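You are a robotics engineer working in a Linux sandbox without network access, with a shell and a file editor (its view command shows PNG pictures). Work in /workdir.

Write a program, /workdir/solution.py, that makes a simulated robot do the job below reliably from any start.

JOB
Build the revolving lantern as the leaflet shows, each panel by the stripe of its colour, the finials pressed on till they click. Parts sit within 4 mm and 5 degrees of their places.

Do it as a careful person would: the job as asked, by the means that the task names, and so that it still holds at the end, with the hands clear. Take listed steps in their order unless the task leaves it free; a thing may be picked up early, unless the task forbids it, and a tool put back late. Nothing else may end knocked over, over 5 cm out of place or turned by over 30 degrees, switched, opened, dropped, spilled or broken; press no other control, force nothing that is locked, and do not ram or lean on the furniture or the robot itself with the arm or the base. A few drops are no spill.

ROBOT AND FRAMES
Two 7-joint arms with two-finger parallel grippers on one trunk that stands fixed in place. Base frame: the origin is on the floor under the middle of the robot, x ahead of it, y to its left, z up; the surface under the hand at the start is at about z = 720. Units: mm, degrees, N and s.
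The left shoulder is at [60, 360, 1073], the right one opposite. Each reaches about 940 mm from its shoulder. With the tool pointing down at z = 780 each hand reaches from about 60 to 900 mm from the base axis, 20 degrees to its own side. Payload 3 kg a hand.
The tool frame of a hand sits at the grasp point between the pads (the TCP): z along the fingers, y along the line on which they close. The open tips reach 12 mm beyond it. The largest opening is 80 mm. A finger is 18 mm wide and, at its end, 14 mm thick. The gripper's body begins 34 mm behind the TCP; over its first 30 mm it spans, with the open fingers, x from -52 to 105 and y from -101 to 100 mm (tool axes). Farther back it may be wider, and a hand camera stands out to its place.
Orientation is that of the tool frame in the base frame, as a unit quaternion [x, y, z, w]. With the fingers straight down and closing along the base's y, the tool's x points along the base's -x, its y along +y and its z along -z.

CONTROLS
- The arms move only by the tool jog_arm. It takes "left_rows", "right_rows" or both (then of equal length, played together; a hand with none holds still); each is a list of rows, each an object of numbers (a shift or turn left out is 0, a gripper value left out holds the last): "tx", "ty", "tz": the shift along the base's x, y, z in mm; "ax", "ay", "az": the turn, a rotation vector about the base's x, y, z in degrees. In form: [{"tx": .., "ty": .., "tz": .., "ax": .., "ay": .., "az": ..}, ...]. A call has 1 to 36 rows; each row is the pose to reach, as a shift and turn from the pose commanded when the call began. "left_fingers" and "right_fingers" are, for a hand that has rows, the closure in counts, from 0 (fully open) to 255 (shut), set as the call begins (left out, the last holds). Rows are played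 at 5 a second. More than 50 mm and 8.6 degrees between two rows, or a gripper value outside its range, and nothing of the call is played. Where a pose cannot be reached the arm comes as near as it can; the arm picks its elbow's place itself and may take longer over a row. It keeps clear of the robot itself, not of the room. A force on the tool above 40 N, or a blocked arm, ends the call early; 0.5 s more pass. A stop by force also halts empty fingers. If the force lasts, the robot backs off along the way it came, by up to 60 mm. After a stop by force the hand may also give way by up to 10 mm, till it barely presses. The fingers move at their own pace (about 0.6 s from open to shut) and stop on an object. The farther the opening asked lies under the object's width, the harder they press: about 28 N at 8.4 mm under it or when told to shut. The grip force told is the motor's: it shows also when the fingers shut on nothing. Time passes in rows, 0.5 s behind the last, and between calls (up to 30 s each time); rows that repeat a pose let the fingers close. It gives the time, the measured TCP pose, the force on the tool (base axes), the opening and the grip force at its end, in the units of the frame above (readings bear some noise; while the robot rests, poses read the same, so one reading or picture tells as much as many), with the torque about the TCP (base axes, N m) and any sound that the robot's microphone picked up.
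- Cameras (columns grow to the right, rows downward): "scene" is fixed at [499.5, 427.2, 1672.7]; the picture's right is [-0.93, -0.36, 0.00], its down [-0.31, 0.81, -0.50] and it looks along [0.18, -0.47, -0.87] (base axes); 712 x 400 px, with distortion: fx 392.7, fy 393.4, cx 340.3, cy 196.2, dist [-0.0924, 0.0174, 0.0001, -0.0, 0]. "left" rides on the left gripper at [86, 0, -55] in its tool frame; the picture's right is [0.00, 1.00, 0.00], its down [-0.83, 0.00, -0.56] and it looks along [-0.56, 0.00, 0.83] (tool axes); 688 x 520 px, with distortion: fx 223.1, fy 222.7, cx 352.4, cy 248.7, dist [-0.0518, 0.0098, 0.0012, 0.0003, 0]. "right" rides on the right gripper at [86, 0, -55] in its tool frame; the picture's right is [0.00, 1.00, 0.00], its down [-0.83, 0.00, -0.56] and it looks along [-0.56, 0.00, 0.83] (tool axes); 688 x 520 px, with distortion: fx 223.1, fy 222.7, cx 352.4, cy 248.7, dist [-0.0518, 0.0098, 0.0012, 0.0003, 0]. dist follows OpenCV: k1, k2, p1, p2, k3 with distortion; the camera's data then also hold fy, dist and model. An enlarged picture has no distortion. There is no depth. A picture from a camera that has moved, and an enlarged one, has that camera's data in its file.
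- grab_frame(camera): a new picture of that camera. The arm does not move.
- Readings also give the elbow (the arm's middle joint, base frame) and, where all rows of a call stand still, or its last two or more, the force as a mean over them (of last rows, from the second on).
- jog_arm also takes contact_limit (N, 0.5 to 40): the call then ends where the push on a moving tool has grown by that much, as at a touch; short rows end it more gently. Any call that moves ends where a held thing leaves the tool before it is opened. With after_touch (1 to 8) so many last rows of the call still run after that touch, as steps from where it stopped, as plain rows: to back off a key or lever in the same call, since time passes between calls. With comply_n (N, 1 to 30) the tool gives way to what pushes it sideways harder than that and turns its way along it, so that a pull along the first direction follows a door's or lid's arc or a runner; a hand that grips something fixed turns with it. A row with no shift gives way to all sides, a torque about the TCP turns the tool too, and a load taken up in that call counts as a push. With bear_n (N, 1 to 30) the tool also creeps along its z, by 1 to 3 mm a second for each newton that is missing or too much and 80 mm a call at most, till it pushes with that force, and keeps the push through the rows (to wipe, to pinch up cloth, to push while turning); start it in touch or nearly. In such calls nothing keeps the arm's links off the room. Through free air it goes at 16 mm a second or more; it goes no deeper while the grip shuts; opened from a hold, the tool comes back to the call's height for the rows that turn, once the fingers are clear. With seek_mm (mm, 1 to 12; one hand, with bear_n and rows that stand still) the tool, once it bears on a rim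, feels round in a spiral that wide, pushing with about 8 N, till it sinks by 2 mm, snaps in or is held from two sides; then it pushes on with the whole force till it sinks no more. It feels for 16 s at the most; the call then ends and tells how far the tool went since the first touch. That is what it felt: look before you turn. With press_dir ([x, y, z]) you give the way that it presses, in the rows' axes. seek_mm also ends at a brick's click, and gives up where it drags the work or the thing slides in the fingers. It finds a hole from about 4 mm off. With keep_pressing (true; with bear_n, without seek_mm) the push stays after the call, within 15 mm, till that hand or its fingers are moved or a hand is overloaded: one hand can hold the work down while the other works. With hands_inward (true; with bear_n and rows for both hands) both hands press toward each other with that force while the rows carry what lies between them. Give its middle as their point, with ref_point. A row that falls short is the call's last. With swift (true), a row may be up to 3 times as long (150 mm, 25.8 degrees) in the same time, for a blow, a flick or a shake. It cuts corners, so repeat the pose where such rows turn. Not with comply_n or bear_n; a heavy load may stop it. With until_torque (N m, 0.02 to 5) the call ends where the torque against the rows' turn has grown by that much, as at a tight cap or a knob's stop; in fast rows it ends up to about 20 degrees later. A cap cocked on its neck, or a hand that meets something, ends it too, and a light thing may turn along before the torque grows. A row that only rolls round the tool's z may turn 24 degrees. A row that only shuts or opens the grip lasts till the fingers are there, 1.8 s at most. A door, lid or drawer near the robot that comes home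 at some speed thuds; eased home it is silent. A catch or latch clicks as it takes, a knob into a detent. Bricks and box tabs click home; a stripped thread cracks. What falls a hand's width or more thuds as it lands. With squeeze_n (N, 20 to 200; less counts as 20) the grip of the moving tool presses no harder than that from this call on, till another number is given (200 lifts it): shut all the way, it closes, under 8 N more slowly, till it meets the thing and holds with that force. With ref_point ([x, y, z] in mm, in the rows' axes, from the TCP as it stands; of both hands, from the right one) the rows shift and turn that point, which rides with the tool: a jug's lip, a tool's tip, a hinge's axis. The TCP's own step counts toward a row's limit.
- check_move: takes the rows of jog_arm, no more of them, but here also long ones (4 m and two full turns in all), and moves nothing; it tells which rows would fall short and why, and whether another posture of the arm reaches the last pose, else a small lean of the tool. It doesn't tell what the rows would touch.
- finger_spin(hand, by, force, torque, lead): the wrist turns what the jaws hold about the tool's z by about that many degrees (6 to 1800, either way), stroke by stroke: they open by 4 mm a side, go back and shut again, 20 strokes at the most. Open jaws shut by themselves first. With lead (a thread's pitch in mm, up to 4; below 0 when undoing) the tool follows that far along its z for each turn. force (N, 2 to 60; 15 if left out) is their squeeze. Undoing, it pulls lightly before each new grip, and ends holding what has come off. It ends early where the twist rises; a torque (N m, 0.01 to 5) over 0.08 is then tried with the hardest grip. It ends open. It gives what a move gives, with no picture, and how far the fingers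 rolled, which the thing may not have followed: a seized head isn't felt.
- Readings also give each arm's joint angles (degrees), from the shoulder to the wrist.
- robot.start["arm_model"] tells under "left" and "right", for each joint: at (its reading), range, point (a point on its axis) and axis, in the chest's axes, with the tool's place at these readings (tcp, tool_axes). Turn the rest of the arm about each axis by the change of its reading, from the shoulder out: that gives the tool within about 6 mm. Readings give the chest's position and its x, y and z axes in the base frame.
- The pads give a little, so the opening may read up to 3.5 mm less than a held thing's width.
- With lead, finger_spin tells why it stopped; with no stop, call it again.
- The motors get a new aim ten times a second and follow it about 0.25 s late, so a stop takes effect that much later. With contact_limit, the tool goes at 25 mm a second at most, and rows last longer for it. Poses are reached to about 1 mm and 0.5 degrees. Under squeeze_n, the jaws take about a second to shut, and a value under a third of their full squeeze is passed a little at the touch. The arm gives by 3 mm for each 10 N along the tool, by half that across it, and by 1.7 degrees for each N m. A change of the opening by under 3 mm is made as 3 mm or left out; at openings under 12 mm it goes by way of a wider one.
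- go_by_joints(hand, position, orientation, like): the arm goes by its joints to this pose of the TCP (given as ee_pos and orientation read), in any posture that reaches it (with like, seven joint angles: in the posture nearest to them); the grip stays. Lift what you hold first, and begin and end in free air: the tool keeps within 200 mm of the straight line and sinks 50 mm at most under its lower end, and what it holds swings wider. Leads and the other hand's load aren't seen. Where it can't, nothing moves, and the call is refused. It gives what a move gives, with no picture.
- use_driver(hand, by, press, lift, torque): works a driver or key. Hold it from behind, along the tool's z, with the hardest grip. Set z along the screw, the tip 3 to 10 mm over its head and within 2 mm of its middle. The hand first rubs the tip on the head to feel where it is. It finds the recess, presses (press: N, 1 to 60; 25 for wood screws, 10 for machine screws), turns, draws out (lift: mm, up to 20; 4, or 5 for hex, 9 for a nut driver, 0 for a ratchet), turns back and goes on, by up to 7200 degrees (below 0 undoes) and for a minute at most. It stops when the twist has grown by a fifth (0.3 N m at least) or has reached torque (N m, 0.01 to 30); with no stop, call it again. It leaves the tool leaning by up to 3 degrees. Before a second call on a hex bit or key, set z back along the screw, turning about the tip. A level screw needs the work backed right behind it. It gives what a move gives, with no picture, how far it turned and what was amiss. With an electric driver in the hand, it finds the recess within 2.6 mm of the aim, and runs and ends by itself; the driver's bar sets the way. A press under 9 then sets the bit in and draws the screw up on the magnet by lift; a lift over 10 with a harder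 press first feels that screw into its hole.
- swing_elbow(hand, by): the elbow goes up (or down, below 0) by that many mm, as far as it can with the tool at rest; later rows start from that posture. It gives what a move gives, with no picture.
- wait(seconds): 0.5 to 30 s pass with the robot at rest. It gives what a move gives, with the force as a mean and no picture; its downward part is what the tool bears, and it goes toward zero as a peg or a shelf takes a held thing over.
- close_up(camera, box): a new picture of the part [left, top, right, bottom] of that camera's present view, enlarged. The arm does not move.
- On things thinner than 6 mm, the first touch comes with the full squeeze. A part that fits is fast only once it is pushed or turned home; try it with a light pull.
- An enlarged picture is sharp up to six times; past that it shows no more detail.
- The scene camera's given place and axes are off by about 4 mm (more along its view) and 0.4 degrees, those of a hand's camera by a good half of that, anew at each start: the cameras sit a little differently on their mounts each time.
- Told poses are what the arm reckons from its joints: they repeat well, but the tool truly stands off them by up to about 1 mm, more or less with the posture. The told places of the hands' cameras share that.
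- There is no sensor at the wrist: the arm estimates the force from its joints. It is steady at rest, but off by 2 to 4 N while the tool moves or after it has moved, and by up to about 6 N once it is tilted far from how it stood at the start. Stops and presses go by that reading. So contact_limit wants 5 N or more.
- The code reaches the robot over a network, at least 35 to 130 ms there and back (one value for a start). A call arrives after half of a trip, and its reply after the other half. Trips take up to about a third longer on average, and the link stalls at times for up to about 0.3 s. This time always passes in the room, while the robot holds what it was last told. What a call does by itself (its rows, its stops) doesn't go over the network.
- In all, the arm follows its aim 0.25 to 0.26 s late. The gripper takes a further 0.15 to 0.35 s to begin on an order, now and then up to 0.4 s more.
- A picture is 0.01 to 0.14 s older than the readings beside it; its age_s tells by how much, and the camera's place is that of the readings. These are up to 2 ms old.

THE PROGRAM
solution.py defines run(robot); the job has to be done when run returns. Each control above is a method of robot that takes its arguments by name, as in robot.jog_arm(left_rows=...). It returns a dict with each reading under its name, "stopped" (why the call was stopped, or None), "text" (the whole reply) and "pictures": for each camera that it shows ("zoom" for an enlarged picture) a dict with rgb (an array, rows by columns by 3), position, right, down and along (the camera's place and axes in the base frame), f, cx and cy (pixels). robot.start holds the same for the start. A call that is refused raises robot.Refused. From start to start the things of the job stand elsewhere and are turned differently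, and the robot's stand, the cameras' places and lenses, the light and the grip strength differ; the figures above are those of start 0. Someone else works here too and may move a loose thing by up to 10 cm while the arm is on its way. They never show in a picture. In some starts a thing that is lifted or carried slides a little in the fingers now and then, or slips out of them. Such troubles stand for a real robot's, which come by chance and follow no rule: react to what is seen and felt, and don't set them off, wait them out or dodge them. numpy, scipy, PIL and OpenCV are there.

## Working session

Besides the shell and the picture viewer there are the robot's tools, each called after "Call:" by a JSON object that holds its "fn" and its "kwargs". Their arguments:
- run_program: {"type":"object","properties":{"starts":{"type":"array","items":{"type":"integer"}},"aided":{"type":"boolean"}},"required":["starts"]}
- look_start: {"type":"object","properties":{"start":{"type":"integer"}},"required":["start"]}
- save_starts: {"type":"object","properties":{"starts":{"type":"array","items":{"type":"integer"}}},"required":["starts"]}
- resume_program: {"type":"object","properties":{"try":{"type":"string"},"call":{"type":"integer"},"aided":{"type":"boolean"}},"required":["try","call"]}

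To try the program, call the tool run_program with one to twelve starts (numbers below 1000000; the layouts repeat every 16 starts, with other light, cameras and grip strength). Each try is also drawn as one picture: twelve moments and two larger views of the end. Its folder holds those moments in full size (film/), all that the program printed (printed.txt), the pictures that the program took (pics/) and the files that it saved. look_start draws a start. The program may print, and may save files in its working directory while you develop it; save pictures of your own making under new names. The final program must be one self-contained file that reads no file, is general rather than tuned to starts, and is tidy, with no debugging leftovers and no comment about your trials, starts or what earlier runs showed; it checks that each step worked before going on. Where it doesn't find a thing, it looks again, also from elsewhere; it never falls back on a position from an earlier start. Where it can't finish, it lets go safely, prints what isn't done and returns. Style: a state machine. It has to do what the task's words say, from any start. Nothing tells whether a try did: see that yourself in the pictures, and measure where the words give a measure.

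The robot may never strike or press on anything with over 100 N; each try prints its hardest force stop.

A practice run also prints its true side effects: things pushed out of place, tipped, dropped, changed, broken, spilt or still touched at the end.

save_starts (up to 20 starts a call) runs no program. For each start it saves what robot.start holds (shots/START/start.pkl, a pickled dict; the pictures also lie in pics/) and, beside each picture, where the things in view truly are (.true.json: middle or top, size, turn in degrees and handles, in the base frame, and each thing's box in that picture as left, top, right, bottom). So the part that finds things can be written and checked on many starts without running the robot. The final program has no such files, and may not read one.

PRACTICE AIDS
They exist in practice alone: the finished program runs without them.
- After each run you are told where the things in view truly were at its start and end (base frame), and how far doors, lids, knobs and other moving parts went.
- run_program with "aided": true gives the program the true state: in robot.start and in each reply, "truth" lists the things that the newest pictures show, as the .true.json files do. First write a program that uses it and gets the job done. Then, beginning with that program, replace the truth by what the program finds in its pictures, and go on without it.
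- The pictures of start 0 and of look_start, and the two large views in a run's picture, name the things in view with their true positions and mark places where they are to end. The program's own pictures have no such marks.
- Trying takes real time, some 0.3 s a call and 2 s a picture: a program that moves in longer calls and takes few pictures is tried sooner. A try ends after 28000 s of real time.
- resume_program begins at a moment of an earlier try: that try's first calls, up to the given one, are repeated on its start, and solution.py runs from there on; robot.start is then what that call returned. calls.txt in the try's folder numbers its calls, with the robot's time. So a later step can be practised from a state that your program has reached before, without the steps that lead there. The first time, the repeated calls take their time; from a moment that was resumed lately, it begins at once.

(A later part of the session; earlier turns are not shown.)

```bash
cd /workdir && wc -l src/*.py && ls dev states && cat dev/rp.py && cat /tmp/t2.py /tmp/t4.py
```

```text
   211 src/a_geometry.py
   156 src/b_arm.py
   338 src/c_parts.py
   356 src/d_vision.py
   343 src/e_motion.py
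   331 src/f_scene.py
   383 src/g_plan.py
   172 src/h_skills.py
   564 src/i_job.py
  2854 total
dev:
build.py
cal0.py
cal1.py
calls.py
col1.py
collect1.py
collect2.py
collect3.py
droptest.py
e1.py
e2.py
e3.py
e4.py
e5.py
ed.py
f1.py
g1.py
g2.py
g3.py
grab.py
hooks.py
k1.py
lib0.py
m1.py
m2.py
m3.py
meas.py
mont.py
mount0.npy
off.py
ortho.py
p1.py
p2.py
p3.py
p4.py
p5.py
p6.py
p7.py
paneldrop.py
pd2.py
r1.py
r2.py
replay.py
resume.py
rp.py
s1.py
s2.py
s3.py
showD.py
state.py
sum.py
v1.py
v2.py
v3.py
w1.py
w2.py
why.py
y1.py

states:
028_start74_293.pkl
028_start76_320.pkl
028_start79_335.pkl
# offline test of the rescue plans on recorded poses of fallen panels
exec(open('/workdir/dev/off.py').read())
def job_from(state):
    st=pickle.load(open(state,'rb'));job=Job(Fake(st['start']));K={k.name:k for k in list(globals().values()) if isinstance(k,Kind)}
    job.things=T=[Thing(K[n],p) for n,p,_ in st['things']]
    for seat,i in zip(job.seats,st['seats']):seat.thing=None if i is None else T[i]
    job.base,job.board=job.every(BASE)[0],job.every(BOARD)[0];job.origin,job.site=st['origin'],st['site']
    return job
def show(job,label):
    t=time.time();due=[s for s in job.seats if s.step==6 and not s.thing];ok=job.plan_rescue(due);B=job.origin[:3,3]
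    if not ok:
        f=[p for k in PANELS for p in job.loose(k) if tilt_of(p.pose)>7][0];seat=[s for s in due if s.kind is f.kind][-1]
        job.things=[t for t in job.things if t is f or t.kind not in PANELS or t in job.lantern()]
        ok=job.plan_panel_nudge(f,job.seat_places(seat,job.base.pose,90));label+=' nudge %s %s'%(job.task and job.task.thing.kind.name,job.task and (job.task.place.frame-job.task.pick.frame)[:3,3])
    if not ok:print(label,'NONE %.0fs'%(time.time()-t));return
    p=job.task;print(label,p.hand.name,'c%.1f'%p.cost,'arc' if p.arc else 'direct','open',p.pick.opening,'hold',p.grip.tool[:3,3],p.grip.tool[:3,2]*10,'tcp',p.pick.tool[:3,3]-B,'z',p.pick.tool[:3,2]*10,'to',p.place.frame[:3,3]-B,'%.0fs'%(time.time()-t))
exec(open('/workdir/dev/rp.py').read())
D={**pickle.load(open('/tmp/fallen0.pkl','rb')),**pickle.load(open('/tmp/fallen1.pkl','rb'))}
for run in sorted(D):
    if run[-3:] in('102','105'):continue
    job=job_from('/workdir/states/028_start76_320.pkl');B=job.origin[:3,3]
    job.things=[t for t in job.things if t.kind not in PANELS]+[Thing(RED_PANEL if 'red' in n else YELLOW_PANEL,shifted(p,B)) for n,p in D[run]]
    for seat in job.seats:
        if seat.step==6:seat.thing=next((p for p in job.loose(seat.kind) if job.misfit(seat,p)<1),None)
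    f=[t for t in job.things if t.kind in PANELS and tilt_of(t.pose)>7]
    show(job,'%s %s %.0f'%(run,f[0].middle()-B,tilt_of(f[0].pose)))

import cProfile,pstats
def mk(kind,mid,rot):return Thing(kind,pose(np.array(mid)-rot@kind.middle,rot))
job=job_from('/workdir/states/028_start76_320.pkl');B=job.origin[:3,3]
job.things=[t for t in job.things if t.kind not in PANELS]+[mk(RED_PANEL,(869,-410,733.6),turn((0,0,-174))@turn((90,0,0)))]
show(job,'far')
exec(open('/workdir/dev/rp.py').read())
D={**pickle.load(open('/tmp/fallen0.pkl','rb')),**pickle.load(open('/tmp/fallen1.pkl','rb'))}
for run in ('027_start106','028_start76'):
    job=job_from('/workdir/states/028_start76_320.pkl');B=job.origin[:3,3]
    job.things=[t for t in job.things if t.kind not in PANELS]+[Thing(RED_PANEL if 'red' in n else YELLOW_PANEL,shifted(p,B)) for n,p in D[run]]
    for seat in job.seats:
        if seat.step==6:seat.thing=next((p for p in job.loose(seat.kind) if job.misfit(seat,p)<1),None)
    f=[t for t in job.things if t.kind in PANELS and tilt_of(t.pose)>7][0]
    job.things=[t for t in job.things if t is f or t.kind not in PANELS or t in job.lantern()]
    seat=[s for s in job.seats if s.kind is f.kind][-1];pl=job.seat_places(seat,job.base.pose,90)
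    print(run,f.skin().min(0)-B,f.skin().max(0)-B,f.pose[:3,0]*10,least_gap(f.skin(),job.solids(f)))
    for way in job.panel_nudges(f)[:8]:
        p=job.nudge_plan(f,way);b=f.pose;f.pose=shifted(b,way);t=time.time();r=job.rim_plan(f,pl,good_enough=np.inf);f.pose=b
        print(way,p and (p.cost,p.pick.tool[:3,3]-B,p.pick.tool[:3,2]*10),r and r.cost,'%.1f'%(time.time()-t))
```

```bash
cd /workdir && cat src/g_plan.py
```

```text
# ----------------------------------------------------------------------------------------------
# Planning: the places in the lantern, and the hand and grip that bring a thing to a place.
# ----------------------------------------------------------------------------------------------
PICK_RISE = 40.0           # from a grip up to where the hand comes from and goes to
PALM_ROOM, FINGER_ROOM, ARM_ROOM = 3.0, 0.8, 6.0
DRAGS = (0, 15, 30, 44, 58)
LONGEST_SLIDE = 90         # of a panel down its grooves, if the hand can't go all the way with it
PROP_TILT = 12.0           # of a panel that leans on another
NUDGE_GRIPS = tip_grips(0, 1.5, (0, 15, 30), (0, -17, 17))
NUDGE_RUN_UP = 24.0        # from between the finger tips to the thing that they are to push
TIPPINGS = ((50, 72), (61, 52), (70, 48), (90, 30))     # slopes to tip a panel up to, and openings for them
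TIPPING_RUN_UP = 5.0       # from the finger to the edge that it is to get under
TIPPING_DEEPER = 7.0       # how much farther over the edge the fingers go once it is raised


class Seat:
    """A place in the lantern.

    A part goes into it from straight above, for the last stretch (depth) led by the base or by
    the parts in the seats that are its guides. It is first measured higher up by hover."""

    def __init__(self, step, kind, local, depth, guides=(), hover=12.0):
        self.step, self.kind, self.local = step, kind, local
        self.depth, self.guides, self.hover = depth, guides, hover
        self.thing = None

    def entry(self, base):
        """The pose in which a part begins to go in, as the guides truly stand."""
        frame = shifted(base @ self.local, self.depth * UP)
        if not self.guides:
            return frame
        meant = np.array([apply(base @ seat.local, seat.kind.top) for seat in self.guides])
        found = np.array([apply(seat.thing.pose, seat.kind.top) for seat in self.guides])
        arms, moves = meant - meant.mean(0), found - meant
        yaw = math.degrees(np.cross(arms, moves)[:, 2].sum() / ((arms ** 2).sum() + 1))
        return shifted(frame, moves.mean(0) * (1, 1, 0)) @ flat_pose(0, 0, 0, yaw)


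def lantern_seats():
    """All the seats, in the order of the leaflet's steps and the far ones first."""
    shoulder = BASE_HEIGHT + BAR_LENGTH
    lights = [Seat(2, TEA_LIGHT, pose((0, side * WELL_OFFSET, BASE_HEIGHT - WELL_DEPTH)), WELL_DEPTH)
              for side in (1, -1)]
    spindle = Seat(3, SPINDLE, pose(UP * (BASE_HEIGHT - SPINDLE_DEPTH)), SPINDLE_DEPTH)
    carousel = Seat(4, CAROUSEL, pose(UP * (BASE_HEIGHT + CAROUSEL_LIFT)),
                    SPINDLE.top[2] - SPINDLE_DEPTH - CAROUSEL_LIFT, [spindle])
    posts = [Seat(5, POST, pose((x * POST_OFFSET, y * POST_OFFSET, BASE_HEIGHT - TENON_LENGTH)),
                  TENON_LENGTH) for x in (1, -1) for y in (1, -1)]
    panels = []
    for kind, x, y in ((RED_PANEL, 1, 0), (YELLOW_PANEL, 0, 1), (YELLOW_PANEL, 0, -1), (RED_PANEL, -1, 0)):
        local = flat_pose(x * POST_OFFSET, y * POST_OFFSET, BASE_HEIGHT, 90 * x)
        guides = [post for post in posts if post.local[:2, 3] @ (x, y) > 0]
        panels.append(Seat(6, kind, local, BAR_LENGTH, guides, PEG_LENGTH + 10))
    crown = Seat(7, CROWN, pose(UP * shoulder), PEG_LENGTH, posts)
    finials = [Seat(8, FINIAL, pose((*post.local[:2, 3], shoulder + CROWN_THICKNESS)),
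                    PEG_LENGTH - CROWN_THICKNESS, [post]) for post in posts]
    return lights + [spindle, carousel] + posts + panels + [crown] + finials


def is_lying_panel(thing):
    return thing.kind in PANELS and np.ptp(thing.skin()[:, 2]) < 50


def rising(tool):
    """The way up that keeps the pads in their planes."""
    return unit(UP - tool[2, 1] * tool[:3, 1])


def backing(tool):
    """The way back along the fingers, and a little up."""
    return unit(0.15 * UP - tool[:3, 2])


class Places:
    """Poses that a thing may be taken from or put to, what each costs, and the rise from it."""

    def __init__(self, frames, costs=0.0, rises=PICK_RISE, way_out=rising):
        self.frames, self.way_out = np.array(frames).reshape(-1, 4, 4), way_out
        self.costs, self.rises = (np.broadcast_to(values, len(self.frames)) for values in (costs, rises))


class Stance:
    """A way for a hand to stand at a thing: the thing's pose, the tool's, and the opening."""

    def __init__(self, places, index, tool, opening, cost):
        self.index, self.frame, self.rise = index, places.frames[index], places.rises[index]
        self.tool, self.opening, self.cost = tool, opening, cost
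        self.way_out = places.way_out(tool)
        self.above = shifted(tool, self.rise * self.way_out)
        self.posture = None            # at the pose above


class Plan:
    def __init__(self, hand, thing, grip, pick, place):
        self.hand, self.thing, self.grip, self.pick, self.place = hand, thing, grip, pick, place
        self.cost = grip.penalty + pick.cost + place.cost
        self.support = None            # what the thing is to lean on
        self.is_nudge = False          # whether the thing is pushed and not lifted
        self.arc = []                  # the shifts of the open hand that tip the thing up


class Planner(Scene):
    """The scene, and the means to choose how to move the things in it."""

    def __init__(self, robot):
        super().__init__(robot)
        self.failures = []             # tool poses that have led to trouble

    def stance(self, hand, grip, places, solids, limit, barred):
        """The cheapest stance under a limit with room for the hand, or None.

        The places with the barred indices are left out, and those without room are added to them."""
        tools = places.frames @ grip.tool
        raised = tools + places.rises[:, None, None] * (pose(UP) - np.eye(4))
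        slack = np.minimum(hand.arm.slack(tools), hand.arm.slack(raised))
        easy = tool_rotation(heading(tools[0, :3, 3] - hand.arm.shoulder), 15)
        costs = places.costs + angles_from(easy, tools) / 70 + (np.maximum(0, 40 - slack) / 16) ** 2
        for failure in self.failures:
            near = np.linalg.norm(tools[:, :3, 3] - failure[:3, 3], axis=1) < 15
            costs += 3.0 * (near & (angles_from(failure[:3, :3], tools) < 25))
        costs[(slack < 0) | (tools[:, 2, 2] > -0.15)] = np.inf
        costs[barred] = np.inf
        left = np.flatnonzero(costs < limit)
        if not len(left):
            return None
        costs[left[gaps_at(tools[left], PALM_CORNERS, self.board.solids() + [TABLE]) < PALM_ROOM]] = np.inf
        best = None
        for i in np.argsort(costs):
            if costs[i] >= limit:
                break
            way = [shifted(tools[i], rise * places.way_out(tools[i]))
                   for rise in np.linspace(0, places.rises[i], 2 + int(places.rises[i] // 30))]
            room = least_gap(apply(way[0], PALM_SKIN), solids)
            if room >= PALM_ROOM:
                room = min(room, *(least_gap(apply(tool, PALM_SKIN), solids) for tool in way[1:]))
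            widest_gap = -np.inf
            for spare in grip.spares if room >= PALM_ROOM else ():
                fingers = np.vstack([finger_skin(grip.width + spare), finger_skin(grip.width)])
                gap = least_gap(np.vstack([apply(tool, fingers) for tool in way]), solids)
                widest_gap = max(widest_gap, gap)
                cost = costs[i] + max(0, 10 - room) / 2 + max(0, 3 - gap) + (16 - spare) / 8
                if gap >= FINGER_ROOM and cost < limit:
                    best = Stance(places, i, tools[i], grip.width + spare, cost)
                    limit = cost
                if gap > 3:
                    break
            if widest_gap < FINGER_ROOM:
                barred.append(i)
        return best

    def posed(self, hand, stance, solids, barred):
        """Finds the arm a posture for a stance, or else bars it; tells whether there is one."""
        postures = hand.arm.postures(stance.above, hand.joints)
        for posture in sorted(postures, key=lambda joints: np.abs(joints - hand.joints).sum()):
            path = hand.arm.follow(posture, [stance.tool])
            if path is not None:
                middles, radii = hand.arm.balls(path[[0, -1]])
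                if min(least_gap(balls, solids, radii) for balls in middles) > ARM_ROOM:
                    stance.posture = posture
                    return True
        barred.append(stance.index)
        return False

    def plan(self, thing, places, limit=np.inf, without=()):
        """The cheapest plan under a limit to take a thing and bring it to one of the places."""
        solids, best = self.solids(thing, *without), None
        starts = Places(thing.pose @ thing.kind.symmetries, rises=max(PICK_RISE, thing.sunk + 12))
        for grip, hand in itertools.product(thing.kind.grips, self.hands):
            no_picks, no_places = [], []
            while len(no_places) < 300:
                left = limit - grip.penalty
                pick = self.stance(hand, grip, starts, solids, left, no_picks)
                place = pick and self.stance(hand, grip, places, solids, left - pick.cost, no_places)
                if not place:
                    break
                if self.posed(hand, pick, solids, no_picks) and self.posed(hand, place, solids, no_places):
                    best = Plan(hand, thing, grip, pick, place)
                    limit = best.cost - 0.3
                    break
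        return best

    def posed_stance(self, hand, grip, places, solids):
        """The cheapest stance for which the arm has a posture, or None."""
        barred = []
        while stance := self.stance(hand, grip, places, solids, np.inf, barred):
            if self.posed(hand, stance, solids, barred):
                return stance
        return None

    def replan(self, plan, places):
        """The plan for a thing that is in the hand already, as it sits there, or None."""
        grip = Grip(inverse(plan.hand.hold), plan.grip.width, 0.0)
        place = self.posed_stance(plan.hand, grip, places, self.solids(plan.thing))
        return place and Plan(plan.hand, plan.thing, grip, plan.pick, place)

    def rim_holds(self, panel):
        """Ways to come at a fallen panel's edges: as it lies, or with a finger under a raised one.

        Each is the panel's pose as the grips count it, the grips, the pose that they are to put
        the tool from, the jaws, and the arc that tips the panel up."""
        for (edge, span, ways), half_turn, over in itertools.product(
                PANEL_RIMS, panel.kind.symmetries, (np.eye(4), panel.kind.upside_down)):
            frame = panel.pose @ half_turn @ over
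            yield frame, ways, frame, Grip(np.eye(4), 3, 0.0), []
            rim = frame @ edge
            upper, inward = np.sign(rim[2, 1]), -unit(rim[:3, 2] * (1, 1, 0))
            slope = math.degrees(math.atan2(rim[2, 2], abs(rim[2, 1])))
            for steepness, opening in TIPPINGS if slope > -8 and abs(rim[2, 0]) < 0.45 else ():
                swings = [turn((upper * (slope - steepness) * share, 0, 0)) for share in (0, 0.3, 0.6, 0.92, 1)]
                under = (shifted(rim, -TIPPING_RUN_UP * inward) @ pose((0, -1.5 * upper, 0), swings[-1])
                         @ pose((0, upper * opening / 2, TIPPING_DEEPER)))
                arc = [(TIPPING_RUN_UP + 2) * inward + span * rim[:3, :3] @ (swing @ UP - UP) for swing in swings[:-1]]
                arc.append(arc[-1] - TIPPING_DEEPER * under[:3, 2])
                if 8 < steepness - slope < 78:
                    jaws = Grip(np.eye(4), opening, 1 + ((steepness - slope) / 30) ** 2, (0,))
                    yield frame, ways, under @ inverse(edge), jaws, arc

    def rim_plan(self, panel, places, limit=np.inf, good_enough=0.0):
        """The cheapest plan under a limit to take a fallen panel by any edge and bring it to the places."""
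        others, best, ends = self.solids(panel), None, {}
        near = [solid for solid in others if solid.gap(panel.middle()[None])[0] < 330]
        for frame, ways, start, jaws, arc in sorted(self.rim_holds(panel), key=lambda hold: hold[3].penalty):
            tools = start @ np.array([grip.tool for grip in ways])
            corners = np.vstack([PALM_CORNERS, finger_skin(jaws.width + jaws.spares[-1])[::12]])
            cramped = gaps_at(tools, corners, near) < FINGER_ROOM
            if cramped.all():
                continue
            starts = Places(tools, [grip.penalty + jaws.penalty for grip in ways], way_out=backing)
            solids = near + panel.solids() * bool(arc) + [solid.moved(pose(-shift)) for shift in arc for solid in near]
            for hand in self.hands:
                barred = list(np.flatnonzero(cramped))
                while pick := self.stance(hand, jaws, starts, solids, limit, barred):
                    grip, path = ways[pick.index], [pick.tool] + [shifted(pick.tool, shift) for shift in arc]
                    if (hand, grip) not in ends:
                        ends[hand, grip] = self.posed_stance(hand, grip, places, others)
                    place = ends[hand, grip]
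                    if (place and pick.cost + place.cost < limit and self.posed(hand, pick, solids, barred)
                            and hand.arm.follow(pick.posture, path) is not None):
                        best = Plan(hand, panel, grip, pick, place)
                        pick.frame, best.arc, best.cost = frame, arc, pick.cost + place.cost
                        limit = best.cost - 1.5
                        if limit < good_enough:
                            return best
                    barred.append(pick.index)
        return best

    def seat_places(self, seat, base, most_short=20):
        """Where a part may be let go in its seat; a panel may slide the last of the way by itself."""
        shorts = np.arange(0.0, most_short + 1 if seat.kind in PANELS else 1, 10)
        frames = [shifted(base @ seat.local, short * UP) @ seat.kind.symmetries for short in shorts]
        shorts = shorts.repeat(seat.kind.turns)
        return Places(frames, np.minimum(shorts / 4, 4 + shorts / 20), seat.depth + seat.hover - shorts)

    def free_spots(self, thing, keep_off, upright=True):
        """Places on the board for a thing, with room around it and clear of some solids.

        A lying thing may be let go with a tilt that it rights itself from. If it isn't to be
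        upright, it lies with its top towards the robot."""
        xs, ys = np.meshgrid(np.arange(-140, 141, 10), np.arange(-400, 401, 10))
        points = apply(self.board.pose, np.c_[xs.ravel(), ys.ravel(), np.full(xs.size, BOARD_THICKNESS)])
        radius = thing.kind.skin[:, 0].max()
        others = [solid for other in self.things if other not in (thing, self.board) for solid in other.solids()]
        room, away = (np.min([solid.gap(points + 12 * UP) for solid in solids], 0) - radius
                      for solids in (others, keep_off))
        reach = np.max([np.linalg.norm((points - hand.arm.shoulder)[:, :2], axis=1) for hand in self.hands], 0)
        costs = (np.maximum(0, 45 - room) / 12 + np.maximum(0, 85 - away) / 12
                 + np.maximum(0, reach - 740) / 60)
        costs[(room < 18) | (away < 45)] = np.inf
        if upright:
            leans = (0, 8, 14, 19) if tilt_of(thing.pose) > 60 else (0,)
            ways = [(flat_pose(0, 0, 1.0 + radius * math.sin(math.radians(tilt)), yaw)
                     @ pose(rotation=turn((0, tilt, 0))), (tilt / 8) ** 2)
                    for yaw in range(0, 360, 15) for tilt in leans]
        else:
            ways = [(flat_pose(0, 0, 1.0, yaw) @ thing.kind.rests[1] @ roll, abs(yaw - 180) / 30)
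                    for yaw in range(90, 271, 30) for roll in thing.kind.symmetries[::thing.kind.turns // 4]]
        frames, prices = [], []
        for _ in range(12):
            i = costs.argmin()
            for frame, price in ways if np.isfinite(costs[i]) else ():
                skin = apply(frame, thing.kind.skin[::4]) + points[i]
                if upright or min(least_gap(skin, others), least_gap(skin, keep_off) - 25) > 10:
                    frames.append(shifted(frame, points[i]))
                    prices.append(costs[i] + price)
            costs[np.linalg.norm(points - points[i], axis=1) < 35] = np.inf
        return Places(frames, prices) if frames else None

    def nudges(self, thing, keep_off):
        """Straight ways along which a thing can be pushed to more room, the best first."""
        others = [solid for other in self.things if other not in (thing, self.board) for solid in other.solids()]
        tall = keep_off + [solid for solid in others if solid.outline(0)[:, 2].max() > BOARD_TOP + 45]
        skin, bounds = thing.skin() + 2 * UP, others + self.board.solids()
        over = np.r_[thing.middle()[:2], BOARD_TOP + 45]
        on_board = inverse(self.board.pose)
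        limits = np.maximum(np.abs(apply(on_board, over)[:2]), (145, 480))
        tightest, rated = min(least_gap(skin, bounds), 3.0) - 1.0, []

        def room(way):
            headroom = min(solid.gap(over[None] + way)[0] for solid in tall)
            return min(headroom, 120) + 2 * min(least_gap(skin + way, others), 25) - np.linalg.norm(way) / 8

        for direction in circle(24):
            ways = list(itertools.takewhile(
                lambda way: least_gap(skin + way, bounds) > tightest
                and (np.abs(apply(on_board, over + way)[:2]) <= limits).all(),
                np.outer(np.arange(5, 160, 5), direction)))
            for choice in (ways[5:12], ways[12:]):
                rated += [max(((room(way), way) for way in choice), key=lambda pair: pair[0])] if choice else []
        return [way for value, way in sorted(rated, key=lambda pair: -pair[0]) if value > room(0 * UP) + 10]

    def panel_nudges(self, panel):
        """Straight ways along which a fallen panel can be pushed to bare an edge, the shortest first.

        One that leans goes along its foot; one that lies goes a little way or over the board's edge."""
        skin, on_board = panel.skin() + UP, inverse(self.board.pose)
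        others = self.solids(panel, *self.every(FINIAL))
        leans, tightest = not is_lying_panel(panel), min(least_gap(skin, others), 1.0) - 1.5
        level = np.cross(UP, panel.pose[:3, 1]) if leans else panel.pose[:3, 0] * (1, 1, 0)
        ways = []
        for angle in (0, 180) if leans else range(0, 360, 15):
            for length in range(5, 45 if leans else 260, 5):
                way = length * turn((0, 0, angle)) @ unit(level)
                beyond = (np.abs(apply(on_board, skin + way)[:, :2]) - self.board.kind.solids[0].half[:2]).max(1)
                if least_gap(skin + way, others) < tightest or (not leans and np.mean(beyond > 0) > 0.4):
                    break
                juts = not leans and length > 20 and np.mean(beyond > 0) > 0.27
                if juts or (length in (25, 40) and skin[:, 2].max() > BOARD_TOP + 12):
                    ways.append((length + 2 * abs(wrapped(angle, 90)), way))
                if juts:
                    break
        return [way for _, way in sorted(ways, key=lambda pair: pair[0])]

    def nudge_plan(self, thing, way):
        """The cheapest plan to move a thing along a way with the fingers shut, or None.

        They bear on a panel that lies; anything else is pushed from behind."""
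        ahead, skin = unit(way), thing.skin()
        if is_lying_panel(thing):
            start = thing.middle() + 4 * UP
            options = [(start[2], yaw, 0.0) for yaw in range(0, 360, 15)]
        else:
            middle = skin[skin[:, 2] < skin[:, 2].min() + 34].mean(0)
            struck = skin[np.abs((skin - middle) @ np.cross(UP, ahead)) < 14]
            back = ((struck - middle) @ ahead).min()
            heights = struck[(struck - middle) @ ahead < back + 10, 2]
            start, way = middle + ahead * (back - NUDGE_RUN_UP), way + ahead * NUDGE_RUN_UP / 2
            options = [(z, yaw, abs(z - heights.min()) / 3 + abs(wrapped(yaw, 90)) / 8)
                       for z in BOARD_TOP + np.array((-BOARD_THICKNESS, 0, 9, 20, BASE_HEIGHT))
                       for yaw in range(0, 360, 15) if heights.min() - 13 < z < heights.max() - 5]
        if not options:
            return None
        starts = Places([flat_pose(*start[:2], z, heading(ahead) + yaw) for z, yaw, _ in options],
                        [cost for *_, cost in options])
        near = [solid for solid in self.solids(thing)
                if solid.gap(start[None] + way / 2)[0] < 220 + np.linalg.norm(way) / 2]
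        swept = thing.solids() + [solid.moved(pose(-share * way)) for solid in near
                                  for share in np.linspace(0, 1, 2 + int(np.linalg.norm(way) // 18))]
        best, limit = None, np.inf
        for grip, hand in itertools.product(NUDGE_GRIPS, self.hands):
            barred = []
            while pick := self.stance(hand, grip, starts, swept, limit - grip.penalty, barred):
                end = Stance(Places(shifted(thing.pose, way)), 0, shifted(pick.tool, way), pick.opening, 0.0)
                if (self.posed(hand, pick, swept, barred)
                        and hand.arm.follow(pick.posture, [pick.tool, end.tool, end.above]) is not None):
                    best = Plan(hand, thing, grip, pick, end)
                    pick.frame, best.is_nudge, limit = thing.pose, True, best.cost - 0.3
                barred.append(pick.index)
        return best

    def leaning_places(self, panel, upright):
        """Poses in which a panel leans towards an upright one with an end jutting out past it."""
        plane = panel.kind.twin(flat_pose(*upright.pose[:3, 3], yaw_of(upright.pose)), flat_pose(0, 0, 0, -90))
        for side, jut in itertools.product((0, 180), (-50, 50)):
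            def leaning(foot):
                return plane @ flat_pose(0, 0, 1.0, side) @ pose((jut, foot, 0), turn((PROP_TILT, 0, 0)))

            edge = spaced((-52, -1.5, 117), (52, -1.5, 117), 4)
            for foot in np.arange(40.0, 15.0, -0.5):
                if least_gap(apply(leaning(foot), edge), upright.solids()) < 1.0:
                    frame = leaning(foot + 0.5)
                    if least_gap(apply(frame, panel.kind.skin), self.solids(panel, upright, self.board)) > 1:
                        yield frame
                    break
```

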